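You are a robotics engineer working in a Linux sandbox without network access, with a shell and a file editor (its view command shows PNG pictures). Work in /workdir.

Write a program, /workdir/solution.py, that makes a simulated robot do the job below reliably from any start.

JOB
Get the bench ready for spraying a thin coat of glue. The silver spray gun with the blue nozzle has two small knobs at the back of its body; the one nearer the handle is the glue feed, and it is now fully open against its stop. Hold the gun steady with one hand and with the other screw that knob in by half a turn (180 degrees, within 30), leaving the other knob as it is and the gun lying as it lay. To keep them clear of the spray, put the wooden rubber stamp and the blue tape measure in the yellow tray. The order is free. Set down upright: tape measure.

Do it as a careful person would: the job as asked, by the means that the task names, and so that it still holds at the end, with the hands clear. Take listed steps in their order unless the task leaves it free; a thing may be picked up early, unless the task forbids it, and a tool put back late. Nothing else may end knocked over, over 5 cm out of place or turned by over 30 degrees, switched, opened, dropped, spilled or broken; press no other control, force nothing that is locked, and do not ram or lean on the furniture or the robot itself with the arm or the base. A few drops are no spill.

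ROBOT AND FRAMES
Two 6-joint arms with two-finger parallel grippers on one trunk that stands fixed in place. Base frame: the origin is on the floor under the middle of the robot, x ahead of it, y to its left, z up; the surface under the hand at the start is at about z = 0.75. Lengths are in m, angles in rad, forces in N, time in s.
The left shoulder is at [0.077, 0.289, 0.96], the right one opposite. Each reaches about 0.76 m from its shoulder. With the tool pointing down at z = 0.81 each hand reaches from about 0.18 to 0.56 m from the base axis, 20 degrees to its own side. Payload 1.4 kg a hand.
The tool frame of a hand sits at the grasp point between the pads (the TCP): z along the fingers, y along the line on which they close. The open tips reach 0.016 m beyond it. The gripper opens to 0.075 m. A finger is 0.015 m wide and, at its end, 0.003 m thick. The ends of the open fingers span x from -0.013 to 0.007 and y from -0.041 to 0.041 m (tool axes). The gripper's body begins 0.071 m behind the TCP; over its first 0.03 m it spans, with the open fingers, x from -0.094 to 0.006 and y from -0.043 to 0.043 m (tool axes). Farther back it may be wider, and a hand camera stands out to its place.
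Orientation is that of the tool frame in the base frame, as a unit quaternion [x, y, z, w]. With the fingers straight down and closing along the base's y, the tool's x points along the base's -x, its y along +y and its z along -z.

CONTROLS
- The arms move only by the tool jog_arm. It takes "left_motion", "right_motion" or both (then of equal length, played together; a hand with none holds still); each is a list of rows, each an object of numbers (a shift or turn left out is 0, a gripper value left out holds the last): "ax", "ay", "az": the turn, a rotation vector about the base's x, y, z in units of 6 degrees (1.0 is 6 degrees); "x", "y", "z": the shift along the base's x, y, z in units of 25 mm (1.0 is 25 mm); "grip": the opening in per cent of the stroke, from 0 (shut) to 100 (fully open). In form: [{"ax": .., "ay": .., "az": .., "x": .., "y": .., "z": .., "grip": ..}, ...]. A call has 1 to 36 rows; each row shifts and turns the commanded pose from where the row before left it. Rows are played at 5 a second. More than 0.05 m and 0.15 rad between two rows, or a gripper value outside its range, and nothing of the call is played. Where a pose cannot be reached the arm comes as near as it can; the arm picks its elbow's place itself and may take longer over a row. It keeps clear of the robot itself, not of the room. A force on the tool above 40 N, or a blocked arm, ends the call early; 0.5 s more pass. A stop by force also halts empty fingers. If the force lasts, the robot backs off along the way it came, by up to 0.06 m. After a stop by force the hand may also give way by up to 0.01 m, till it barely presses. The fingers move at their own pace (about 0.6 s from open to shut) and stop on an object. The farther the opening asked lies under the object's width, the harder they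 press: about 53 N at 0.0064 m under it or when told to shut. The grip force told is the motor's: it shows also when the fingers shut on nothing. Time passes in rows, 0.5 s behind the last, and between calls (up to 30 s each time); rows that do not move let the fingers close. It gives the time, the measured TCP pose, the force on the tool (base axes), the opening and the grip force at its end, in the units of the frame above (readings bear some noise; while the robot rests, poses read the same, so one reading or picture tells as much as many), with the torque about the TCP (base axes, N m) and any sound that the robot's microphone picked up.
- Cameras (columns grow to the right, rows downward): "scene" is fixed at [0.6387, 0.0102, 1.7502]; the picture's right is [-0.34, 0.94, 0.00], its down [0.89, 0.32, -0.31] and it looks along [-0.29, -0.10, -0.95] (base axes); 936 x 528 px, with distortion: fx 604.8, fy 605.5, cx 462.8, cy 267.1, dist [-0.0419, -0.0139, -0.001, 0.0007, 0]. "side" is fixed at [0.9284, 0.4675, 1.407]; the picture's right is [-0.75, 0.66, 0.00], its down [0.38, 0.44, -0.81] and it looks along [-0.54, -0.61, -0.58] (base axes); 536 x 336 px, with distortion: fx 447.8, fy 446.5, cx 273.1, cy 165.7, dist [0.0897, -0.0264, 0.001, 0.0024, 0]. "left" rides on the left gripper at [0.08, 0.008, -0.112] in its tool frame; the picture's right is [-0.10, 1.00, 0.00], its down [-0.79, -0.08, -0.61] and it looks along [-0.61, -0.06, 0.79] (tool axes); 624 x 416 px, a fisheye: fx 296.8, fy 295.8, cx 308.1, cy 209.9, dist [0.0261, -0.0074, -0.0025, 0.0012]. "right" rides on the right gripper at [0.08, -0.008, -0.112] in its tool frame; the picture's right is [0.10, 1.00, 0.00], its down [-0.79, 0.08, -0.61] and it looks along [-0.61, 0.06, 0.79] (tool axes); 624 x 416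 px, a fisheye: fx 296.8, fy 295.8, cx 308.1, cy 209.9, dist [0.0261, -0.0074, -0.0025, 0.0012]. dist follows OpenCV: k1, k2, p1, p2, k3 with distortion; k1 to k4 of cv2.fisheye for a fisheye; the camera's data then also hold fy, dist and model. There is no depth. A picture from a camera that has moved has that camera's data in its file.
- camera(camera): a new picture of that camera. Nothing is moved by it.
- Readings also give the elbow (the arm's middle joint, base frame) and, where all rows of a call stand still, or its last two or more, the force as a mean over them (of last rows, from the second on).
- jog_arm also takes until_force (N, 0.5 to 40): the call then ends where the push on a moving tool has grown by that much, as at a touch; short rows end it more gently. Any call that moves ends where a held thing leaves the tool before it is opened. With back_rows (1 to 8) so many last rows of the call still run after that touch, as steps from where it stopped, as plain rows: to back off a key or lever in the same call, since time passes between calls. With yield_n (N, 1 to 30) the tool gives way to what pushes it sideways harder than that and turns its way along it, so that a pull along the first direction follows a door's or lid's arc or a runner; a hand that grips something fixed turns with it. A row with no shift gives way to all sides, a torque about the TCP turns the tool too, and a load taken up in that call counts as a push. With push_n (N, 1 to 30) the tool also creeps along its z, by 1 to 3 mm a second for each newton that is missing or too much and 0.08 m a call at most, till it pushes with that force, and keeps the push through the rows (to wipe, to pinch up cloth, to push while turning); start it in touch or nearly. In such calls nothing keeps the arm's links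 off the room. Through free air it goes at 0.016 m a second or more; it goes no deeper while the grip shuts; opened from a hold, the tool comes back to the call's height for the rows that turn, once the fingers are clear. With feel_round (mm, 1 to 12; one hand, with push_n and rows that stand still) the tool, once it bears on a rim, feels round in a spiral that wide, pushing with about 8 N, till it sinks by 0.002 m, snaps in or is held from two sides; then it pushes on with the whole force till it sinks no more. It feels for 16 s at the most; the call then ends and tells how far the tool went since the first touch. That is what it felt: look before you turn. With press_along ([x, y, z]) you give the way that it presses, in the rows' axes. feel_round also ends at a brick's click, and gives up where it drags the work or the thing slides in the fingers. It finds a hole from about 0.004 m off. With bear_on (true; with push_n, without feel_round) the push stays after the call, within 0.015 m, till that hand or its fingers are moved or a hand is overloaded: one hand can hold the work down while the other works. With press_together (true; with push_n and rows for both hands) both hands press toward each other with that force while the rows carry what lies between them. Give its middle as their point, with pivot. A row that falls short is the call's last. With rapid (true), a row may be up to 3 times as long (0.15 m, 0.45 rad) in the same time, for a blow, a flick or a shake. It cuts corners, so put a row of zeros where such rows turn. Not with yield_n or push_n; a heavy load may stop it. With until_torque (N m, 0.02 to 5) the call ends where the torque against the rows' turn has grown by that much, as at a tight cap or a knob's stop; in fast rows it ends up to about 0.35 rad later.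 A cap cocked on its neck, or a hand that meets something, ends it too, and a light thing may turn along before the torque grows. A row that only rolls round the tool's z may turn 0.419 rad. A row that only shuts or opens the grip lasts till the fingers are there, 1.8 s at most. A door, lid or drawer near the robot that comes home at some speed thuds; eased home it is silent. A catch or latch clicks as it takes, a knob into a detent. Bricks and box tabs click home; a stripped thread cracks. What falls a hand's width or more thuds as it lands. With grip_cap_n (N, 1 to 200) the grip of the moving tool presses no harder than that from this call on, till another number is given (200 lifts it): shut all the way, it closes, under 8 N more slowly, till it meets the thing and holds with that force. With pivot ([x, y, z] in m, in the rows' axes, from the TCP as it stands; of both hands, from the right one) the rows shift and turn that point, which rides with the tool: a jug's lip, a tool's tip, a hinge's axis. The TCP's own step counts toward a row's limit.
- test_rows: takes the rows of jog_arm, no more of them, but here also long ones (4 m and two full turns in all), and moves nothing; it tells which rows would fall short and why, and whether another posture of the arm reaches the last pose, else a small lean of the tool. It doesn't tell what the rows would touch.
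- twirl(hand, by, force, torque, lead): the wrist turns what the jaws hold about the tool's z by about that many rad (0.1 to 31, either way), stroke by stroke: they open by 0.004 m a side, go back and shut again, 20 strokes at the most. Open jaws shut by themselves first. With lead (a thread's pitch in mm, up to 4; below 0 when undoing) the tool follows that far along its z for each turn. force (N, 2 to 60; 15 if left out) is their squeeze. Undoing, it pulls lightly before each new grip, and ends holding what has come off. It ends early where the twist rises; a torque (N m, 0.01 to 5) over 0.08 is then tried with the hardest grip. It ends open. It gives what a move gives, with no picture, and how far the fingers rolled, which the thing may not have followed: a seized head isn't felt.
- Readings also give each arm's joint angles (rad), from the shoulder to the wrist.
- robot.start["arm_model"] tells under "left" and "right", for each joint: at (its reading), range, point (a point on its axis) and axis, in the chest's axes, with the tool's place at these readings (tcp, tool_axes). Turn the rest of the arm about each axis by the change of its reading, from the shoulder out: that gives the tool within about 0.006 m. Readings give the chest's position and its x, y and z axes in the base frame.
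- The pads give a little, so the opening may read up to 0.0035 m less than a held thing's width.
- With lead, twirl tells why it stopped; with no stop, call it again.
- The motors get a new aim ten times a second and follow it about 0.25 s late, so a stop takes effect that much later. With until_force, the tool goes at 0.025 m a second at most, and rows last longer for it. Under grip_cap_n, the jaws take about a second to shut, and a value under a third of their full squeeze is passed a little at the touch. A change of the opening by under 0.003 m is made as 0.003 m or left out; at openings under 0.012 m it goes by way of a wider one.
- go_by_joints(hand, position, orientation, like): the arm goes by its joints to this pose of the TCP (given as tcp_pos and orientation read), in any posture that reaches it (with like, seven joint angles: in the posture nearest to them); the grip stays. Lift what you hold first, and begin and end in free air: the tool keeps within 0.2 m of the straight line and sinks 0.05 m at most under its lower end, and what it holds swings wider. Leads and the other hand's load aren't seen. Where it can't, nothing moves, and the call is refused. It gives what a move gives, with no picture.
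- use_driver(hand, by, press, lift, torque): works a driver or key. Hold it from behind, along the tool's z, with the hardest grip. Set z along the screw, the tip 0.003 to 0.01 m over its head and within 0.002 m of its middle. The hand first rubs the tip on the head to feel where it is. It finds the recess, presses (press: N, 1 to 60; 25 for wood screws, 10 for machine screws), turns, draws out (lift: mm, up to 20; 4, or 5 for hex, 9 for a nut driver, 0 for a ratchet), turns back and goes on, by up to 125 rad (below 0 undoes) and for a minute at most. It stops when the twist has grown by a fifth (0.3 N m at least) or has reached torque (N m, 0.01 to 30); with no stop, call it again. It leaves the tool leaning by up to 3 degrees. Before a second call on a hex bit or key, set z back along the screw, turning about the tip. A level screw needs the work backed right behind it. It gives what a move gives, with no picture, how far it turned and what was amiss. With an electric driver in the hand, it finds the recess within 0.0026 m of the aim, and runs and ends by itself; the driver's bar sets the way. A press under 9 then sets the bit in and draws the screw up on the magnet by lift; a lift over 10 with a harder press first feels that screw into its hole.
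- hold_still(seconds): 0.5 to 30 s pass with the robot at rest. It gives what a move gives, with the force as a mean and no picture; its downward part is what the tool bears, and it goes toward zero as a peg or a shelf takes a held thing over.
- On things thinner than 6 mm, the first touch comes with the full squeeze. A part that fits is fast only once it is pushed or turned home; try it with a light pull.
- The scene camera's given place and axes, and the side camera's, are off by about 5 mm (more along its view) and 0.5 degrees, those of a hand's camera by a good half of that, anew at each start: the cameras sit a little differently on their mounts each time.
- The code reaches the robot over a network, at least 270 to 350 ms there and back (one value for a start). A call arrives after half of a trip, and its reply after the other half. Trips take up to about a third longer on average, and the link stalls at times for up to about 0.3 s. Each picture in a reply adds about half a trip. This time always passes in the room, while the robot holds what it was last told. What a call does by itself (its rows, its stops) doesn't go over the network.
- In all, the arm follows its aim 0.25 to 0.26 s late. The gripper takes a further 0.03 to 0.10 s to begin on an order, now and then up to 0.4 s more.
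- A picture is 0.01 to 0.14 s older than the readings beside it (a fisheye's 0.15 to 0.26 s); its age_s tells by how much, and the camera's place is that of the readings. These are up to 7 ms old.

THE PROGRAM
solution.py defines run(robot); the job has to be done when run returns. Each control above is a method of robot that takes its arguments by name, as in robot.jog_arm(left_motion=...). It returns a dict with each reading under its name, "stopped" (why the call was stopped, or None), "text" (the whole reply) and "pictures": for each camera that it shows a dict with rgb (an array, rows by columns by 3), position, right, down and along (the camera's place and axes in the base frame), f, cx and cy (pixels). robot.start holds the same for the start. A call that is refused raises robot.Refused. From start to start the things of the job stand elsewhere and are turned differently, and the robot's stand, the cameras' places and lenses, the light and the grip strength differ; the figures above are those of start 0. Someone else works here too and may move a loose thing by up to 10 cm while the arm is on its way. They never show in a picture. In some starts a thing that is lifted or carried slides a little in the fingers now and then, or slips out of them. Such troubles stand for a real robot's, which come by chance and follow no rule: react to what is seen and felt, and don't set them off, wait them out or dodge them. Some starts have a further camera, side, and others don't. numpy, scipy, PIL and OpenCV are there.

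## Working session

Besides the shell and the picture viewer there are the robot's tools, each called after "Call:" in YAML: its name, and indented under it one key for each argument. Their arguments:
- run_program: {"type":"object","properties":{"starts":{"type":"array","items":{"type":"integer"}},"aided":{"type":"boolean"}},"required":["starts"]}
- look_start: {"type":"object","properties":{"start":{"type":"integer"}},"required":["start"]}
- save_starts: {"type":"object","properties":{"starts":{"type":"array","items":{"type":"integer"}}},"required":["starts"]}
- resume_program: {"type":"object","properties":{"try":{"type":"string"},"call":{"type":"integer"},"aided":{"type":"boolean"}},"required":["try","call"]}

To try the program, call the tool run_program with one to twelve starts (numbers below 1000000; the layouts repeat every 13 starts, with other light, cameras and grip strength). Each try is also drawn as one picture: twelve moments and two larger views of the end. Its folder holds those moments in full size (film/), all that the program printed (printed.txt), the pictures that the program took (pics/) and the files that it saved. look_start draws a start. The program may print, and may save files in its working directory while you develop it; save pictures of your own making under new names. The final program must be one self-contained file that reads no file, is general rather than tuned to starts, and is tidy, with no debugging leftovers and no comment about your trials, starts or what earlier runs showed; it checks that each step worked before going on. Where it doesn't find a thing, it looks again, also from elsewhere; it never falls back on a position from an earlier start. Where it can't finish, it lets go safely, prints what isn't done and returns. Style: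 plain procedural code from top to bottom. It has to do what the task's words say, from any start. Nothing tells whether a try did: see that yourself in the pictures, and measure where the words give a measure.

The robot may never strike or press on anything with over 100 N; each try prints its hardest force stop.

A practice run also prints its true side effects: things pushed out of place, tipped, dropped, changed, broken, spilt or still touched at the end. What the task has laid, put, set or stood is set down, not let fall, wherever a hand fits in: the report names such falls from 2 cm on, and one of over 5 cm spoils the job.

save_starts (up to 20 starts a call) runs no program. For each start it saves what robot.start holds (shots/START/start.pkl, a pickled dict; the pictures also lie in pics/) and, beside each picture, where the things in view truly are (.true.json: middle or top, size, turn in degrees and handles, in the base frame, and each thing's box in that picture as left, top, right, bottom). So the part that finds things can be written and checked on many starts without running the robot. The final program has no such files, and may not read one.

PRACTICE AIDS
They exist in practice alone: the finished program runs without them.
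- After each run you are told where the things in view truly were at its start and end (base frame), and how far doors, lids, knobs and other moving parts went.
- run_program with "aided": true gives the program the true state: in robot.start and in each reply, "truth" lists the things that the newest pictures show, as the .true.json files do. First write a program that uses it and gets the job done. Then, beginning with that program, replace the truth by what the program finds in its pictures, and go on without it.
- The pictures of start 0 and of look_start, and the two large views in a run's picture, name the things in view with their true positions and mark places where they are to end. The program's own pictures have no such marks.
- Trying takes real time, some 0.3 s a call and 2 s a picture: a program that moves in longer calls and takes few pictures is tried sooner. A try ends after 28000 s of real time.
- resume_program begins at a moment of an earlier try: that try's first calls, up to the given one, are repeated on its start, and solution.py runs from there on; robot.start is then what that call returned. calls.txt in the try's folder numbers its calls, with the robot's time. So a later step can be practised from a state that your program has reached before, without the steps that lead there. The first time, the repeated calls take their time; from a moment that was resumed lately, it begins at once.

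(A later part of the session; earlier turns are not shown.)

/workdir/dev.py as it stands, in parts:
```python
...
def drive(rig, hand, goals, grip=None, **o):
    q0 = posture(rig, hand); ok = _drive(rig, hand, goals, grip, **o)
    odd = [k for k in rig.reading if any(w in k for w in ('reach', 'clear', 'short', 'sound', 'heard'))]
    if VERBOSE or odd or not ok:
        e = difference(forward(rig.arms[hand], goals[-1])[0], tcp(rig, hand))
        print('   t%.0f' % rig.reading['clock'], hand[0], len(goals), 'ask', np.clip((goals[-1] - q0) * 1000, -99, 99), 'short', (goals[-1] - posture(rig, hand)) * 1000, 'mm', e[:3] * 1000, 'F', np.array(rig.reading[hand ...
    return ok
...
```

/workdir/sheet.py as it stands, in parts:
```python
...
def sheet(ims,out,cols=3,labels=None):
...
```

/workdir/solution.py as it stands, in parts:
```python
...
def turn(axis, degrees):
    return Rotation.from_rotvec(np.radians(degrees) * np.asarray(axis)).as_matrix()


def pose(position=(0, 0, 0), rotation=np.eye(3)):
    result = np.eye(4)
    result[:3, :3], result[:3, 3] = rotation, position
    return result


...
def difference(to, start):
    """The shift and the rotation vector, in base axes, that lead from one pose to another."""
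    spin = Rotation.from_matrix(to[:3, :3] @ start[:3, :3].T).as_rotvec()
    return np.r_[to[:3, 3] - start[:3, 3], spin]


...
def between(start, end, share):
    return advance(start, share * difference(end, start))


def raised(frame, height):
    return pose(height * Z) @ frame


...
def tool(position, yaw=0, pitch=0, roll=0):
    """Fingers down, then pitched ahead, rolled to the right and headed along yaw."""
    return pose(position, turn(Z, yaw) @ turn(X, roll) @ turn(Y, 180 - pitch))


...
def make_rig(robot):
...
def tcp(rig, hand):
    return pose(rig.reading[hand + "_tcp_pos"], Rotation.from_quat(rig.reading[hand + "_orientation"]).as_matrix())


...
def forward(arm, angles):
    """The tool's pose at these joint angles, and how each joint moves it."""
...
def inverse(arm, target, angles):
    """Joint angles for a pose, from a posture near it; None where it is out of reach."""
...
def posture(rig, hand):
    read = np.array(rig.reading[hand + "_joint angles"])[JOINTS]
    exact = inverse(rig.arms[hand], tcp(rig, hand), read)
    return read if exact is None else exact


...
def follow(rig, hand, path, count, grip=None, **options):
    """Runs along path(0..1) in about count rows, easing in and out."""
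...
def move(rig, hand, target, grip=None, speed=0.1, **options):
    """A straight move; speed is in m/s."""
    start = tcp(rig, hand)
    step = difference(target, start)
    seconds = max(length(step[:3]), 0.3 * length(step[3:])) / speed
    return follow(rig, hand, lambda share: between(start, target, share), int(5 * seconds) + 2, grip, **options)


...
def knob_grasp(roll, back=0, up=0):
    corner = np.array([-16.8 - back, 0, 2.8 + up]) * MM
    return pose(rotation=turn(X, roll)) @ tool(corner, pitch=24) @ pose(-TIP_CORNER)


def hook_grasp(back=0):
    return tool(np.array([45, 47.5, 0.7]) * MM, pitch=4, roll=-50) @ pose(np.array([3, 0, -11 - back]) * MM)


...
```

```bash
cd /workdir; cut -c1-190 runs/009_start1/printed.txt | sed -e 's/ sup / /; s/  */ /g' | head -86; echo; cut -c1-190 runs/009_start7/printed.txt | sed -e 's/ sup / /; s/  */ /g' | head -34
```

```text
True [ -3.7 4.4 0.1]
True [ -2.1 0.4 3.2]
 pic 2 l [0.72] moved [ 10.3 -2.5 8.3 -71.0 19.0 30.5] corner [ 38.2 100.4 44.3] roll -46.4 read -49.7 w 75.0 F [ 0.6 0.6 0.0]
 pic 3 l [0.64, 0.64] moved [ -3.0 2.6 0.7 0.2 2.4 -7.4] corner [ 50.8 50.3 7.0] roll -49.9 read -53.3 w 16.1 F [ 0.0 -0.5 0.0]
 pic 4 l [0.58, 0.58] moved [ 0.3 1.6 0.6 4.1 -2.7 -0.1] corner [ 45.6 51.6 3.8] roll -49.8 read -53.0 w 16.1 F [ 1.4 -0.5 0.2]
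 pic 5 l [0.57, 0.57] moved [ 0.6 1.4 -0.0 0.8 -0.4 5.2] corner [ 44.8 52.3 4.0] roll -49.7 read -53.0 w 16.1 F [ 3.5 -1.0 -0.2]
 pic 6 l [0.6, 0.6] moved [ 0.7 -0.5 0.0 -0.1 0.9 -2.2] corner [ 46.5 52.4 7.2] roll -50.1 read -53.4 w 16.1 F [ 3.1 -1.8 -3.9]
 pic 7 l [0.63, 0.63] moved [ -0.3 -4.5 -1.1 -4.2 2.8 -8.7] corner [ 54.2 46.7 10.3] roll -50.5 read -53.9 w 16.1 F [ 2.5 0.6 -0.4]
 pic 8 l [0.63, 0.64] moved [ 2.0 -4.2 -0.3 -4.4 -0.2 2.6] corner [ 54.4 46.3 10.4] roll -50.5 read -54.0 w 16.1 F [ -1.5 3.4 4.1]
 pic 9 l [0.56, 0.56] moved [ 2.8 -5.8 -0.2 -0.4 1.1 0.3] corner [ 54.4 46.4 10.6] roll -51.0 read -54.6 w 15.9 F [ -5.5 6.2 6.4]
 pic 10 l [0.52, 0.52] moved [ -0.6 3.0 1.1 11.7 -3.1 7.4] corner [ 42.2 46.4 -0.7] roll -49.2 read -52.3 w 16.1 F [ -0.3 1.2 1.5]
 pic 11 l [0.54, 0.54] moved [ 2.9 3.1 0.5 2.4 -4.7 5.8] corner [ 37.9 52.4 -3.8] roll -49.1 read -52.1 w 16.1 F [ 2.3 -1.3 -1.6]
 pic 12 l [0.54, 0.54] moved [ -0.5 -1.1 0.7 -1.2 1.0 0.7] corner [ 46.2 54.4 1.0] roll -49.4 read -52.4 w 16.1 F [ -3.6 2.3 0.5]
 pic 13 l [0.57, 0.57] moved [ 0.1 -0.9 -0.4 -2.7 -1.7 1.4] corner [ 46.9 55.2 5.3] roll -49.4 read -52.7 w 16.1 F [ 5.6 -1.6 -2.5]
 pic 14 l [0.54, 0.54] moved [ -1.2 -2.2 -0.0 -2.0 6.4 -9.1] corner [ 52.4 45.4 2.0] roll -50.0 read -53.3 w 16.1 F [ -2.2 1.9 -0.5]
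 pic 15 l [0.54, 0.54] moved [ -0.8 1.1 0.3 1.2 1.7 -3.8] corner [ 49.5 41.7 -0.7] roll -49.9 read -53.0 w 16.1 F [ -2.4 2.3 0.8]
 grip left 7.0 mm 24 N 
 pic 16 r [0.67] moved [ 16.1 -8.2 -6.1 -35.8 22.8 -38.4] corner [-57.7 7.8 49.7] roll 1.5 read -0.1 w 75.0 F [ 3.6 1.0 -0.8]
 pic 17 r [0.9, 0.9] moved [ 1.0 1.1 0.5 7.8 -5.0 -2.5] corner [-27.0 -2.9 13.9] roll 14.5 read 13.3 w 24.0 F [ -6.1 0.0 -0.8]
 pic 18 r [0.87, 0.87] moved [ -2.0 0.6 2.9 -5.7 -31.2 0.8] corner [-25.0 1.5 8.6] roll -13.9 read -16.0 w 24.0 F [ -1.3 -1.4 0.2]
 pic 19 r [0.85, 0.85] moved [ 0.8 -0.7 -0.0 1.9 -9.2 0.8] corner [-27.5 3.6 9.9] roll -15.2 read -17.3 w 24.0 F [ -0.8 -1.0 0.3]
 pic 20 r [0.81, 0.81] moved [ 0.2 -1.2 -0.2 3.3 -9.5 -5.0] corner [-24.7 3.4 5.0] roll -15.0 read -17.2 w 24.0 F [ -2.7 -1.7 -0.4]
 pic 21 r [0.83, 0.83] moved [ 0.7 0.2 -0.3 1.1 -1.0 -0.5] corner [-24.9 0.9 3.9] roll -15.0 read -17.1 w 24.0 F [ 0.8 -0.4 -1.3]
 pic 22 r [0.81, 0.81] moved [ 0.4 -0.3 0.1 3.7 -4.8 1.4] corner [-15.8 1.0 3.6] roll -15.1 read -17.1 w 24.0 F [ 1.4 0.7 -2.1]
 grip right 15.8 mm 17 N 
 pic 23 r [0.8, 0.8] moved [ 0.3 0.0 -0.5 -3.3 0.6 2.6] corner [-16.1 -0.2 4.7] roll -15.4 read -17.6 w 15.8 F [ -0.9 0.1 -0.5]
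 t103 r 10 ask [-99.0 5.9 -24.0 29.9 -99.0 19.7] short [ -2.3 22.1 -5.9 -12.9 4.2 0.9] mm [ 1.7 -1.4 -8.1] F [ 0.0 -0.1 0.3] stopped in row 10 (right hand): the held thing
 pic 24 r [0.83, 0.83] moved [ -1.7 2.5 1.6 -0.7 8.0 2.4] corner [-15.8 -3.7 10.1] roll 14.7 read 13.6 w 0.0 F [ 0.0 -0.1 0.3]
STROKE asked 30.0 turned 15.1 sum 15.1 bend [ 1.2 0.1 -2.9 3.8 40.4 -1.5]
 pic 25 r [0.85, 0.84] moved [ -0.3 -1.2 0.7 -2.0 -15.9 -2.2] corner [-23.9 0.5 4.4] roll -14.6 read -16.5 w 24.0 F [ -2.7 -1.4 0.0]
 pic 26 r [0.82, 0.82] moved [ 0.8 0.6 -0.0 3.9 -7.2 -0.9] corner [-16.3 0.8 3.9] roll -14.9 read -16.7 w 24.0 F [ 1.5 1.0 0.8]
 grip right 15.8 mm 17 N 
 pic 27 r [0.79, 0.79] moved [ -0.1 0.4 -0.1 -1.5 -1.5 0.4] corner [-16.0 -1.0 4.5] roll -15.1 read -17.1 w 15.8 F [ 0.4 -0.6 2.0]
 t121 r 10 ask [-99.0 11.2 -27.5 28.5 -99.0 20.0] short [-108.6 46.8 -27.8 -0.0 -288.8 17.0] mm [ 2.8 -4.9 -9.4] F [ -0.4 0.8 0.7] stopped in row 6 (right hand): the held thin
 pic 28 r [0.81, 0.81] moved [ 1.7 -2.8 0.6 -0.2 -13.4 3.9] corner [-16.7 1.4 11.7] roll 0.1 read -1.3 w 0.0 F [ -0.4 0.8 0.7]
STROKE asked 30.0 turned 7.6 sum 22.7 bend [ 1.2 0.1 -2.9 3.8 40.4 -1.5]
 pic 29 r [0.84, 0.84] moved [ -2.8 2.6 1.8 0.6 -14.7 3.3] corner [-24.0 -1.9 2.4] roll -14.6 read -16.4 w 24.0 F [ -3.2 -1.3 0.0]
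 pic 30 r [0.82, 0.82] moved [ -0.3 -0.0 -0.0 1.9 -5.4 -1.4] corner [-25.3 -0.5 2.8] roll -15.5 read -17.3 w 24.0 F [ 1.1 1.2 -0.1]
 pic 31 r [0.84, 0.84] moved [ 0.7 -1.0 -0.2 -1.1 1.1 -1.5] corner [-24.0 1.9 3.8] roll -15.2 read -17.0 w 24.0 F [ 2.1 0.6 -0.1]
 pic 32 r [0.83, 0.83] moved [ 1.3 -0.8 -0.3 -1.1 1.1 -6.4] corner [-15.6 2.6 5.6] roll -15.1 read -17.0 w 24.0 F [ 1.4 0.3 -0.4]
 pic 33 r [0.8, 0.8] moved [ 0.2 0.5 0.1 0.2 -1.5 -2.6] corner [-16.1 0.9 3.6] roll -14.5 read -16.4 w 24.0 F [ -2.6 -0.7 0.6]
 grip right 15.9 mm 18 N 
 pic 34 r [0.82, 0.82] moved [ -0.9 0.2 -0.1 -1.9 0.5 -1.1] corner [-15.4 -1.1 4.0] roll -14.7 read -16.7 w 15.9 F [ -0.7 0.4 -0.6]
 t152 r 10 ask [-99.0 9.4 -20.2 19.6 -99.0 27.2] short [-51.6 41.2 -19.0 -9.8 -129.2 15.4] mm [ 2.4 -3.3 -9.6] F [ -0.3 0.5 -0.5] stopped in row 7 (right hand): the held thing
 pic 35 r [0.83, 0.82] moved [ -0.5 1.3 1.0 -1.4 -3.7 4.7] corner [-15.8 -2.1 10.8] roll 8.5 read 7.3 w 0.0 F [ -0.3 0.5 -0.5]
STROKE asked 30.0 turned 11.6 sum 34.3 bend [ 1.2 0.1 -2.9 3.8 40.4 -1.5]
 pic 36 r [0.8, 0.8] moved [ -0.3 -0.9 1.0 -3.0 -10.8 -0.2] corner [-24.6 0.3 3.2] roll -14.6 read -16.5 w 24.0 F [ -2.5 -0.6 0.3]
 pic 37 r [0.83, 0.83] moved [ 0.2 1.1 0.3 1.9 -5.8 -4.2] corner [-17.3 0.1 3.7] roll -14.8 read -16.8 w 24.0 F [ -3.4 -1.4 0.9]
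 grip right 0.0 mm 0 N stopped in row 1 (right hand): the held thing left the tool; the commanded pose is now the measured one
STROKE asked 30.0 turned 0.0 sum 34.3 bend [ 1.2 0.1 -2.9 3.8 40.4 -1.5]
 pic 38 r [0.83, 0.83] moved [ 1.2 -0.6 -0.6 -1.8 -2.3 -2.7] corner [-23.9 0.8 9.2] roll -15.1 read -17.2 w 24.0 F [ -1.2 -0.2 -0.1]
 pic 39 r [0.81, 0.81] moved [ -0.4 -0.2 0.4 1.7 -2.0 -1.6] corner [-26.1 1.1 3.4] roll -15.0 read -17.0 w 24.0 F [ 3.6 3.0 -1.8]
 pic 40 r [0.8, 0.8] moved [ 0.6 -1.1 -0.0 2.3 -0.6 -1.4] corner [-15.9 2.6 3.6] roll -15.1 read -16.9 w 24.0 F [ -2.4 -0.9 0.8]
 grip right 15.8 mm 17 N 
 pic 41 r [0.81, 0.81] moved [ 0.6 0.6 -0.3 -0.2 -2.9 3.2] corner [-16.3 0.3 4.8] roll -15.5 read -17.5 w 15.8 F [ -0.6 0.3 1.2]
 t186 r 10 ask [-99.0 1.0 -13.5 16.4 -99.0 20.8] short [-112.7 43.3 -22.2 -2.5 -293.2 17.0] mm [ 2.6 -6.6 -9.7] F [ -0.5 0.4 1.1] stopped in row 6 (right hand): the held thin
 pic 42 r [0.81, 0.82] moved [ 0.3 -0.6 0.8 -5.0 -9.3 4.0] corner [-15.4 1.7 12.6] roll -0.3 read -1.8 w 0.0 F [ -0.5 0.4 1.1]
STROKE asked 30.0 turned 7.6 sum 41.9 bend [ 1.2 0.1 -2.9 3.8 40.4 -1.5]
 pic 43 r [0.85, 0.85] moved [ -2.8 2.3 1.7 -0.6 -9.9 -3.2] corner [-20.5 -3.2 1.0] roll -14.4 read -16.2 w 24.0 F [ -0.2 -0.2 1.2]
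 pic 44 r [0.83, 0.83] moved [ -0.3 0.4 0.3 2.0 -4.0 2.0] corner [-24.8 0.2 1.6] roll -15.1 read -17.0 w 24.0 F [ 4.7 3.0 -0.5]
 pic 45 r [0.84, 0.84] moved [ 0.7 -0.5 0.1 0.1 -2.3 0.2] corner [-27.5 1.5 3.0] roll -15.3 read -17.2 w 24.0 F [ -6.8 -2.6 0.6]
 pic 46 r [0.83, 0.83] moved [ 0.3 -1.2 -0.3 -0.6 1.2 -3.7] corner [-24.9 1.8 3.5] roll -15.1 read -17.0 w 24.0 F [ 0.3 -0.7 -0.8]
 pic 47 r [0.78, 0.78] moved [ 1.3 0.2 -0.0 -1.2 -2.2 -6.0] corner [-14.2 2.0 4.9] roll -14.8 read -16.8 w 24.0 F [ 2.7 3.3 -1.3]
 pic 48 r [0.84, 0.84] moved [ -0.2 0.4 -0.2 0.5 -2.3 -3.2] corner [-16.7 0.6 2.2] roll -14.8 read -16.9 w 24.0 F [ -0.6 1.0 0.1]
 grip right 16.3 mm 16 N 
 pic 49 r [0.81, 0.81] moved [ 0.1 -0.1 0.1 0.5 0.2 0.4] corner [-16.7 -1.1 2.9] roll -15.3 read -17.3 w 16.3 F [ -2.3 -1.0 0.9]
 pic 50 r [0.85, 0.85] moved [ -0.9 1.4 1.0 0.2 -8.0 0.9] corner [-17.4 -1.8 2.6] roll 15.0 read 13.6 w 16.1 F [ 1.7 2.0 0.2]
STROKE asked 30.0 turned 30.3 sum 72.2 bend [ 1.2 0.1 -2.9 3.8 40.4 -1.5]
 pic 51 r [0.83, 0.83] moved [ 0.1 -0.0 -1.3 -0.8 7.3 3.8] corner [-23.9 -0.8 5.4] roll -14.7 read -16.6 w 24.1 F [ -1.7 -0.7 -0.3]
 pic 52 r [0.83, 0.83] moved [ 0.6 -0.5 -0.2 1.1 2.2 0.6] corner [-22.9 0.8 5.8] roll -15.0 read -16.9 w 24.1 F [ 0.2 0.2 -0.5]
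 pic 53 r [0.82, 0.82] moved [ 0.1 -0.5 0.3 -1.0 0.4 -5.3] corner [-13.7 1.8 5.1] roll -15.1 read -17.1 w 24.1 F [ 0.9 0.2 0.7]
 pic 54 r [0.81, 0.81] moved [ -0.4 -0.6 0.1 -1.2 1.1 -1.3] corner [-16.7 0.1 1.5] roll -14.9 read -17.0 w 24.1 F [ -1.7 -1.6 1.7]
 grip right 16.3 mm 17 N 
 pic 55 r [0.8, 0.8] moved [ 0.4 0.5 -0.1 0.5 -2.8 2.3] corner [-16.9 -1.5 2.3] roll -15.3 read -17.4 w 16.3 F [ -0.8 -0.6 0.1]
 pic 56 r [0.88, 0.89] moved [ -1.0 1.3 0.8 -1.8 -9.6 1.3] corner [-17.4 -1.4 1.3] roll 15.4 read 13.9 w 16.3 F [ -2.2 0.2 0.4]
STROKE asked 30.0 turned 30.7 sum 102.8 bend [ 1.2 0.1 -2.9 3.8 40.4 -1.5]
 pic 57 r [0.83, 0.83] moved [ 1.0 -1.0 -1.2 4.5 8.3 2.0] corner [-25.2 -0.6 5.0] roll -15.2 read -17.2 w 24.3 F [ -0.4 -0.7 -0.7]
 pic 58 r [0.83, 0.83] moved [ -0.5 -0.6 0.4 1.2 1.8 1.2] corner [-24.2 0.9 3.3] roll -15.1 read -17.0 w 24.3 F [ 1.7 0.1 1.9]
 pic 59 r [0.82, 0.82] moved [ 0.6 -0.6 0.0 -1.3 -0.7 -5.3] corner [-17.5 2.2 1.9] roll -14.8 read -16.8 w 24.3 F [ -2.1 -1.4 -0.9]
 grip right 16.1 mm 18 N 
 pic 60 r [0.84, 0.84] moved [ 0.3 1.2 -0.4 -0.7 0.4 -0.0] corner [-18.2 -1.2 3.0] roll -15.4 read -17.3 w 16.1 F [ 0.1 -0.5 -0.1]
 t269 r 10 ask [-99.0 0.2 -6.5 6.4 -99.0 25.6] short [-29.7 32.1 -8.2 -28.4 -71.0 5.4] mm [ 4.2 -1.8 -8.6] F [ -0.4 0.3 0.9] stopped in row 8 (right hand): the held thing 
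 pic 61 r [0.83, 0.83] moved [ -0.1 1.3 0.6 -3.5 -7.2 1.9] corner [-21.2 -2.0 9.8] roll 11.3 read 9.8 w 0.0 F [ -0.4 0.3 0.9]
STROKE asked 30.0 turned 13.3 sum 116.2 bend [ 1.2 0.1 -2.9 3.8 40.4 -1.5]
 pic 62 r [0.84, 0.84] moved [ -1.8 0.4 1.8 -2.0 -9.3 -2.7] corner [-21.7 0.0 4.1] roll -14.5 read -16.6 w 24.0 F [ 0.4 -0.1 -0.2]
 pic 63 r [0.86, 0.86] moved [ 0.1 0.1 0.1 -0.4 -4.5 -0.2] corner [-24.0 0.9 4.1] roll -14.8 read -17.0 w 24.0 F [ 0.5 -0.9 0.0]

True [ 2.2 2.3 -5.2]
True [ -3.3 3.2 7.9]
 pic 2 l [0.67] moved [ -6.0 4.7 4.5 -36.1 -24.2 -81.7] corner [ 41.0 93.2 43.5] roll -47.3 read -49.9 w 75.0 F [ -3.2 1.4 0.3]
 pic 3 l [0.55, 0.55] moved [ 1.1 3.4 0.5 2.6 -8.2 -3.4] corner [ 46.6 51.0 6.8] roll -50.1 read -52.7 w 15.6 F [ -7.3 2.3 2.6]
 pic 4 l [0.56, 0.55] moved [ 1.2 2.2 0.3 -1.1 -3.3 5.7] corner [ 46.2 51.3 6.4] roll -49.9 read -52.8 w 15.6 F [ 7.0 -1.4 -2.0]
 pic 5 l [0.55, 0.54] moved [ -1.0 -1.5 -0.0 -0.3 -9.5 3.4] corner [ 47.3 54.4 5.2] roll -49.8 read -52.6 w 15.6 F [ 0.3 -0.6 -0.4]
 pic 6 l [0.51, 0.51] moved [ -1.0 0.2 -0.3 5.1 7.2 -5.1] corner [ 49.3 43.6 -0.3] roll -50.4 read -52.9 w 15.6 F [ -4.7 1.7 0.0]
 grip left 8.2 mm 39 N 
 pic 7 r [0.72] moved [ 11.2 15.6 8.4 74.8 -17.9 -37.4] corner [-57.6 -11.1 42.8] roll -3.4 read -0.1 w 75.0 F [ -3.3 -1.3 -1.3]
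 pic 8 r [0.91, 0.91] moved [ -1.9 -4.2 1.5 -3.3 -11.7 -0.8] corner [-24.5 1.2 9.3] roll 15.2 read 18.3 w 24.5 F [ -2.4 -0.3 -1.5]
 pic 9 r [0.93, 0.93] moved [ 0.3 0.4 0.6 -2.1 -2.6 0.2] corner [-27.3 -3.5 9.7] roll 15.5 read 18.5 w 24.5 F [ 1.6 1.1 -1.4]
 pic 10 r [0.9, 0.9] moved [ -1.1 3.8 -5.7 8.0 -6.1 -5.3] corner [-24.1 -0.2 21.2] roll -14.8 read -11.3 w 24.5 F [ 1.3 0.9 0.1]
 pic 11 r [0.89, 0.89] moved [ -1.1 -0.4 -0.3 -1.4 -9.7 -5.2] corner [-24.1 3.2 14.8] roll -14.3 read -11.1 w 24.5 F [ 2.7 1.1 -0.3]
 pic 12 r [0.87, 0.87] moved [ -1.9 1.1 0.0 -0.4 -8.8 -5.0] corner [-24.5 0.1 4.9] roll -14.6 read -11.5 w 24.5 F [ -0.5 -0.5 0.4]
 pic 13 r [0.82, 0.82] moved [ 0.6 0.5 -0.3 1.2 -3.0 -5.6] corner [-16.8 0.4 2.9] roll -14.9 read -11.9 w 24.5 F [ 1.5 0.1 -0.5]
 grip right 0.0 mm 40 N stopped in row 2 (right hand): the held thing left the tool; the commanded pose is now the measured one
STROKE asked 30.0 turned 0.0 sum 0.0 bend [ 2.2 -3.4 5.9 -6.7 15.8 10.4]
 pic 14 r [0.87, 0.87] moved [ 0.2 -0.3 0.6 0.7 -1.2 0.9] corner [-25.8 0.2 5.5] roll -15.5 read -12.4 w 24.0 F [ 1.6 0.1 0.0]
 pic 15 r [0.85, 0.85] moved [ 1.8 -1.2 -1.2 -1.1 1.9 -3.2] corner [-17.4 2.2 8.0] roll -15.3 read -12.2 w 24.0 F [ -1.9 -1.7 0.6]
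 pic 16 r [0.83, 0.83] moved [ -0.0 -0.2 0.3 1.6 -2.7 -4.1] corner [-16.1 0.7 3.9] roll -14.9 read -11.8 w 24.0 F [ -6.5 -3.8 0.7]
 grip right 0.0 mm 0 N stopped in row 3 (right hand): the held thing left the tool; the commanded pose is now the measured one
STROKE asked 30.0 turned 0.0 sum 0.0 bend [ 2.2 -3.4 5.9 -6.7 15.8 10.4]
 pic 17 r [0.87, 0.88] moved [ 0.5 0.4 0.8 1.5 -0.5 2.8] corner [-26.9 -0.9 6.6] roll -15.4 read -12.2 w 24.0 F [ 0.7 0.0 -0.5]
 pic 18 r [0.89, 0.89] moved [ -0.3 1.1 -0.2 0.2 -1.3 -1.1] corner [-26.9 -0.7 6.1] roll -15.1 read -11.9 w 24.0 F [ 2.2 1.2 0.3]
 pic 19 r [0.85, 0.85] moved [ -0.7 -0.1 0.0 2.8 0.7 3.7] corner [-26.2 -0.0 4.1] roll -15.3 read -11.9 w 24.0 F [ 5.5 2.8 -1.0]
 pic 20 r [0.83, 0.83] moved [ -0.3 -0.9 -0.4 -1.2 -0.5 -4.5] corner [-19.9 0.9 2.4] roll -15.1 read -11.9 w 24.0 F [ -2.9 -1.2 0.6]
 pic 21 r [0.86, 0.86] moved [ 0.2 -0.2 0.2 -1.5 1.8 -4.0] corner [-19.9 0.3 2.1] roll -15.0 read -11.9 w 24.0 F [ -1.5 -0.8 0.4]
 pic 22 r [0.84, 0.84] moved [ 0.4 -0.2 -0.1 0.7 0.5 0.5] corner [-19.0 0.3 2.8] roll -15.1 read -11.9 w 24.0 F [ 4.6 3.7 -0.7]
 grip right 0.0 mm 10 N stopped in row 1 (right hand): the held thing left the tool; the commanded pose is now the measured one
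STROKE asked 30.0 turned 0.0 sum 0.0 bend [ 2.2 -3.4 5.9 -6.7 15.8 10.4]
 pic 23 r [0.89, 0.89] moved [ 0.8 0.5 0.8 1.2 -1.2 1.1] corner [-30.6 -2.0 4.2] roll -15.8 read -12.5 w 24.0 F [ 2.2 0.7 -0.8]
 pic 24 r [0.87, 0.87] moved [ 0.3 0.0 -0.5 1.8 -2.2 0.6] corner [-30.3 -1.9 5.3] roll -16.1 read -12.7 w 24.0 F [ -0.1 0.4 -1.3]
 pic 25 r [0.9, 0.9] moved [ -0.5 -0.5 -0.1 -1.9 1.9 -0.7] corner [-30.7 -1.7 4.6] roll -16.0 read -12.7 w 24.0 F [ 3.6 1.7 -1.6]
 pic 26 r [0.89, 0.89] moved [ 0.3 -0.1 -0.1 0.3 0.9 0.1] corner [-28.2 -1.4 5.0] roll -16.0 read -12.7 w 24.0 F [ 2.0 1.6 -1.2]
```

```bash
cd /workdir; cat > x2.py <<'EOF'


def run(robot):
    global FRICTION
    rig = make_rig(robot); F0 = FRICTION.copy(); rng = np.random.default_rng(1); D = []
    G = pose([0.537, -0.107, 0.765], turn(Z, 21) @ turn(Y, -4))
    move(rig, 'right', tool([0.36, -0.22, 0.93], 10, 15))
    for h, T in (('left', G @ hook_grasp(55)), ('right', G @ knob_grasp(-15, 10, 40))):
        if h == 'right': move(rig, 'left', tool([0.4, 0.2, 0.93], 0, 15))
        move(rig, h, raised(T, 0.06)); move(rig, h, T); arm = rig.arms[h]
        for k in range(90):
            arm.sag = np.zeros(6); g = [0.5, 1, 1.5][k % 3]; FRICTION = F0 * g; q0 = posture(rig, h); c0 = inverse(arm, arm.command, q0)
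            if k % 2:
                goal = q0 + rng.normal(size=6) * 0.005 * (rng.random(6) < 0.6); drive(rig, h, [(q0 + goal) / 2, goal]); n = 2
            else:
                t = pose(rng.normal(size=3) * 0.005) @ T; goal = inverse(arm, t, q0); n = [2, 5][k // 2 % 2]; s = tcp(rig, h)
                follow(rig, h, lambda u: between(s, t, u), n); n += 10
            D.append(np.r_[h == 'right', g, n, goal - q0, goal - posture(rig, h), c0 - q0, difference(forward(arm, goal)[0], tcp(rig, h))[:3], rig.reading[h + '_contact_force']])
        FRICTION = F0
    np.save('D.npy', D)
EOF
cat src/[a-dg]_*.py x2.py dev.py > solution.py
```

```text
(no output)
```

Call:
run_program:
  starts: [7,1,3]

```text
start 7: the program ran to its end; ended at 382 s after 186 calls; force stops 0; side effects: none; picture: runs/010_start7/film.png
truly, at the start (base frame, m): glue spray gun middle [0.618, -0.128, 0.771], turned 21.0 degrees; glue flow knob middle [0.527, -0.111, 0.765], turned to 360.0 degrees (shut 0.0, open 360.0); check stamp middle [0.307, -0.232, 0.789], turned -124.0 degrees; pad tray top [0.314, -0.051, 0.754], turned -145.0 degrees; tape measure middle [0.469, 0.133, 0.783], turned 50.0 degrees; heel pad tray middle [0.314, -0.051, 0.77], turned -145.0 degrees; spray width knob middle [0.527, -0.088, 0.765], turned to 180.0 degrees (shut 0.0, open 180.0); spray gun trigger middle [0.624, -0.126, 0.771], turned to -0.0 degrees (shut 0.0, open 16.0); crumpled film scrap middle [0.718, -0.259, 0.755]; blue crate lid middle [0.658, -0.495, 0.757], turned -90.0 degrees; woven sack of foam blanks middle [0.708, -0.491, 0.824], turned -89.0 degrees
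truly, at the end (base frame, m): glue spray gun middle [0.618, -0.128, 0.771], turned 21.0 degrees; glue flow knob middle [0.527, -0.111, 0.765], turned to 360.0 degrees (shut 0.0, open 360.0); check stamp middle [0.307, -0.232, 0.789], turned -124.0 degrees; pad tray top [0.314, -0.051, 0.754], turned -145.0 degrees; tape measure middle [0.469, 0.133, 0.783], turned 50.0 degrees; spray width knob middle [0.527, -0.088, 0.765], turned to 180.0 degrees (shut 0.0, open 180.0); spray gun trigger middle [0.624, -0.126, 0.771], turned to -0.0 degrees (shut 0.0, open 16.0); heel pad tray middle [0.314, -0.051, 0.77], turned -145.0 degrees; crumpled film scrap middle [0.718, -0.259, 0.755]; rubber band middle [0.784, -0.178, 0.756], turned -75.0 degrees; medium foam insole middle [0.696, 0.176, 0.755], turned -179.0 degrees; rubber band middle [0.827, -0.181, 0.756], turned -75.0 degrees; medium foam insole middle [0.7, 0.179, 0.758], turned -180.0 degrees; blue crate lid middle [0.658, -0.495, 0.757], turned -90.0 degrees; woven sack of foam blanks middle [0.708, -0.491, 0.824], turned -89.0 degrees; yellow glue hose middle [0.769, -0.456, 0.901]
truly, parts that move: glue flow knob turns from 0 (shut) to 360 (open) degrees: 360 at the start, 360 to 360 on the way, 360 at the end; spray width knob turns from 0 (shut) to 180 (open) degrees: 180 at the start, 180 to 180 on the way, 180 at the end; spray gun trigger turns from 0 (shut) to 16 (open) degrees: -0 at the start, -0 to -0 on the way, -0 at the end

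start 1: the program ran to its end; ended at 392 s after 186 calls; force stops 0; side effects: none; picture: runs/010_start1/film.png
truly, at the start (base frame, m): glue spray gun middle [0.618, -0.128, 0.771], turned 21.0 degrees; glue flow knob middle [0.527, -0.111, 0.765], turned to 360.0 degrees (shut 0.0, open 360.0); check stamp middle [0.304, -0.244, 0.789], turned -137.0 degrees; pad tray top [0.33, -0.047, 0.754], turned -101.0 degrees; tape measure middle [0.405, 0.149, 0.783], turned -94.0 degrees; heel pad tray middle [0.33, -0.047, 0.77], turned -101.0 degrees; spray width knob middle [0.527, -0.088, 0.765], turned to 180.0 degrees (shut 0.0, open 180.0); spray gun trigger middle [0.624, -0.126, 0.771], turned to -0.0 degrees (shut 0.0, open 16.0); medium foam insole middle [0.696, 0.176, 0.755], turned -179.0 degrees; medium foam insole middle [0.7, 0.179, 0.758], turned -180.0 degrees; crumpled film scrap middle [0.718, -0.259, 0.755]
truly, at the end (base frame, m): glue spray gun middle [0.618, -0.128, 0.771], turned 21.0 degrees; glue flow knob middle [0.527, -0.111, 0.765], turned to 360.0 degrees (shut 0.0, open 360.0); check stamp middle [0.304, -0.244, 0.789], turned -137.0 degrees; pad tray top [0.33, -0.047, 0.754], turned -101.0 degrees; tape measure middle [0.405, 0.149, 0.783], turned -94.0 degrees; spray width knob middle [0.527, -0.088, 0.765], turned to 180.0 degrees (shut 0.0, open 180.0); spray gun trigger middle [0.624, -0.126, 0.771], turned to -0.0 degrees (shut 0.0, open 16.0); heel pad tray middle [0.33, -0.047, 0.77], turned -101.0 degrees; crumpled film scrap middle [0.718, -0.259, 0.755]; rubber band middle [0.784, -0.178, 0.756], turned -75.0 degrees; medium foam insole middle [0.696, 0.176, 0.755], turned -179.0 degrees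; medium foam insole middle [0.7, 0.179, 0.758], turned -180.0 degrees; rubber band middle [0.827, -0.181, 0.756], turned -75.0 degrees; blue crate lid middle [0.658, -0.495, 0.757], turned -90.0 degrees; woven sack of foam blanks middle [0.708, -0.491, 0.824], turned -89.0 degrees
truly, parts that move: glue flow knob turns from 0 (shut) to 360 (open) degrees: 360 at the start, 360 to 360 on the way, 360 at the end; spray width knob turns from 0 (shut) to 180 (open) degrees: 180 at the start, 180 to 180 on the way, 180 at the end; spray gun trigger turns from 0 (shut) to 16 (open) degrees: -0 at the start, -0 to -0 on the way, -0 at the end

start 3: the program ran to its end; ended at 388 s after 186 calls; force stops 0; side effects: none; picture: runs/010_start3/film.png
truly, at the start (base frame, m): glue spray gun middle [0.618, -0.128, 0.771], turned 21.0 degrees; glue flow knob middle [0.527, -0.111, 0.765], turned to 360.0 degrees (shut 0.0, open 360.0); check stamp middle [0.27, -0.102, 0.789], turned -1.0 degrees; pad tray top [0.314, 0.139, 0.754], turned -95.0 degrees; tape measure middle [0.457, 0.086, 0.783], turned -99.0 degrees; heel pad tray middle [0.314, 0.139, 0.77], turned -95.0 degrees; blue air hose middle [0.591, -0.649, 0.797]; blue crate lid middle [0.658, -0.495, 0.757], turned -90.0 degrees; spray width knob middle [0.527, -0.088, 0.765], turned to 180.0 degrees (shut 0.0, open 180.0); woven sack of foam blanks middle [0.708, -0.491, 0.824], turned -89.0 degrees; yellow glue hose middle [0.769, -0.456, 0.901]
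truly, at the end (base frame, m): glue spray gun middle [0.618, -0.128, 0.771], turned 21.0 degrees; glue flow knob middle [0.527, -0.111, 0.765], turned to 360.0 degrees (shut 0.0, open 360.0); check stamp middle [0.27, -0.102, 0.789], turned -1.0 degrees; pad tray top [0.314, 0.139, 0.754], turned -95.0 degrees; tape measure middle [0.456, 0.086, 0.783], turned -99.0 degrees; spray width knob middle [0.527, -0.088, 0.765], turned to 180.0 degrees (shut 0.0, open 180.0); spray gun trigger middle [0.624, -0.126, 0.771], turned to -0.0 degrees (shut 0.0, open 16.0); heel pad tray middle [0.314, 0.139, 0.77], turned -95.0 degrees; crumpled film scrap middle [0.718, -0.259, 0.755]; rubber band middle [0.784, -0.178, 0.756], turned -75.0 degrees; medium foam insole middle [0.696, 0.176, 0.755], turned -179.0 degrees; medium foam insole middle [0.7, 0.179, 0.758], turned -180.0 degrees; rubber band middle [0.827, -0.181, 0.756], turned -75.0 degrees; blue crate lid middle [0.658, -0.495, 0.757], turned -90.0 degrees; woven sack of foam blanks middle [0.708, -0.491, 0.824], turned -89.0 degrees; yellow glue hose middle [0.769, -0.456, 0.901]
truly, parts that move: glue flow knob turns from 0 (shut) to 360 (open) degrees: 360 at the start, 360 to 360 on the way, 360 at the end; spray width knob turns from 0 (shut) to 180 (open) degrees: 180 at the start, 180 to 180 on the way, 180 at the end; spray gun trigger turns from 0 (shut) to 16 (open) degrees: -0 at the start, -0 to -0 on the way, -0 at the end
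```

```bash
cd /workdir; cat > an2.py <<'EOF'
import numpy as np,cv2; from sheet import sheet
np.set_printoptions(precision=1,suppress=True,linewidth=190,formatter={'float':lambda x:'%5.1f'%x})
F0=np.array([3,12,4,3,4,3.]); ims=[]
for s in (7,1,3):
    D=np.load(f'runs/010_start{s}/D.npy')
    for h in (0,1):
        d=D[D[:,0]==h]; ask=d[:,3:9]*1000; sh=d[:,9:15]*1000; g=d[:,1]; out=[]
        for j in range(6):
            k=abs(ask[:,j])>3; sg=np.sign(ask[k,j]); lag=sh[k,j]+g[k]*F0[j]*sg; mv=abs(ask[k,j]-sh[k,j])>2
            A=np.c_[np.ones(k.sum()),sg][mv]; x=np.linalg.lstsq(A,lag[mv],rcond=None)[0]; out.append((x[0],x[1],np.std(lag[mv]-A@x)))
        o=np.array(out); print(s,h,'centre',o[:,0],'half',o[:,1],'res',o[:,2])
        for n in (2,12,15): print('    n',n,'rms mm by gain',[np.sqrt((d[(d[:,2]==n)&(g==gg),21:24]**2).mean(0))*1000 for gg in (.5,1,1.5)])
D=np.vstack([np.load(f'runs/010_start{s}/D.npy') for s in (7,1,3)])
for j in range(6):
    im=np.full((420,620,3),255,np.uint8); R=[15,45,40,40,20,20][j]
    P=lambda x,y:(int(310+x*300/R),int(210-y*200/R))
    for v in range(-R//5*5,R,5): cv2.line(im,P(v,-R),P(v,R),(225,225,225) if v else (0,0,0)); cv2.line(im,P(-R,v),P(R,v),(225,225,225) if v else (0,0,0))
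    for d in D:
        a=d[3+j]*1000; u=a+d[1]*F0[j]*np.sign(a)*(abs(a)>0.2); cv2.circle(im,P(u,a-d[9+j]*1000),2,{2:(255,0,0),12:(0,160,0),15:(0,0,255)}[d[2]],-1)
    ims.append(im)
sheet(ims,'v/a.png',3)
EOF
python3 an2.py
```

```text
7 0 centre [  1.2  -1.2  -5.2   2.7   0.6   1.1] half [  4.8  17.2   5.5   5.0   5.8   4.7] res [  1.3   2.4   4.1   3.8   2.6   2.3]
    n 2 rms mm by gain [array([  1.2,   1.0,   2.8]), array([  0.8,   0.6,   1.7]), array([  0.7,   1.2,   1.6])]
    n 12 rms mm by gain [array([  2.1,   1.5,   5.9]), array([  1.9,   1.3,   3.8]), array([  1.1,   1.2,   2.4])]
    n 15 rms mm by gain [array([  1.7,   1.9,   5.2]), array([  1.4,   1.5,   3.3]), array([  1.4,   1.3,   2.0])]
7 1 centre [ -0.2  -5.7   2.9  -3.5   0.7  -1.7] half [  4.6  15.8   3.8   3.1   5.7   3.7] res [  1.2   2.7   3.5   3.6   2.6   2.3]
    n 2 rms mm by gain [array([  0.8,   1.0,   1.3]), array([  0.8,   0.7,   0.9]), array([  0.9,   0.7,   1.2])]
    n 12 rms mm by gain [array([  1.7,   1.1,   4.5]), array([  0.9,   0.5,   3.0]), array([  0.6,   0.9,   2.4])]
    n 15 rms mm by gain [array([  1.5,   1.1,   3.7]), array([  1.1,   0.8,   2.7]), array([  1.0,   0.7,   1.8])]
1 0 centre [ -0.5  -0.9  -5.9   6.1  -1.0  -2.9] half [  4.7  17.3   5.3   3.8   6.1   4.5] res [  1.5   2.6   3.9   4.6   2.6   2.7]
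    n 2 rms mm by gain [array([  1.8,   1.1,   3.2]), array([  1.0,   0.7,   1.7]), array([  0.9,   1.6,   1.9])]
    n 12 rms mm by gain [array([  1.9,   0.9,   5.1]), array([  1.4,   1.2,   3.3]), array([  1.2,   0.8,   2.6])]
    n 15 rms mm by gain [array([  1.7,   1.1,   4.8]), array([  0.9,   1.0,   2.3]), array([  1.1,   0.8,   2.1])]
1 1 centre [  0.5  -3.9   0.5  -1.6  -0.2  -0.0] half [  4.6  15.1   3.6   2.9   4.9   5.2] res [  1.7   3.2   3.6   3.8   2.9   2.4]
    n 2 rms mm by gain [array([  0.9,   0.8,   1.5]), array([  1.0,   0.8,   1.1]), array([  0.6,   0.7,   0.8])]
    n 12 rms mm by gain [array([  1.3,   1.5,   4.2]), array([  1.0,   0.9,   2.8]), array([  0.3,   1.0,   1.4])]
    n 15 rms mm by gain [array([  1.3,   1.1,   3.6]), array([  0.7,   0.4,   2.5]), array([  0.7,   1.2,   2.5])]
3 0 centre [ -0.3  -2.2  -1.7   2.4   0.0  -0.9] half [  5.2  17.9   5.3   2.7   5.4   4.2] res [  1.5   2.8   4.3   5.2   2.7   2.8]
    n 2 rms mm by gain [array([  1.5,   0.6,   2.6]), array([  1.0,   0.8,   2.1]), array([  0.7,   1.6,   1.8])]
    n 12 rms mm by gain [array([  2.2,   1.1,   5.4]), array([  1.4,   2.0,   3.3]), array([  1.3,   0.7,   2.8])]
    n 15 rms mm by gain [array([  1.5,   1.7,   4.9]), array([  1.2,   0.9,   2.6]), array([  0.8,   0.6,   1.6])]
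3 1 centre [ -0.3  -1.1  -2.3  -2.6  -0.1   0.2] half [  4.3  15.4   4.2   3.8   6.3   4.5] res [  1.5   2.8   4.1   4.7   2.6   2.3]
    n 2 rms mm by gain [array([  1.0,   0.9,   1.7]), array([  0.9,   0.9,   0.8]), array([  1.5,   0.9,   1.0])]
    n 12 rms mm by gain [array([  1.9,   1.1,   3.0]), array([  1.9,   0.7,   2.2]), array([  1.4,   0.8,   1.5])]
    n 15 rms mm by gain [array([  1.2,   0.7,   2.6]), array([  1.4,   0.6,   1.7]), array([  1.6,   0.7,   1.8])]
```

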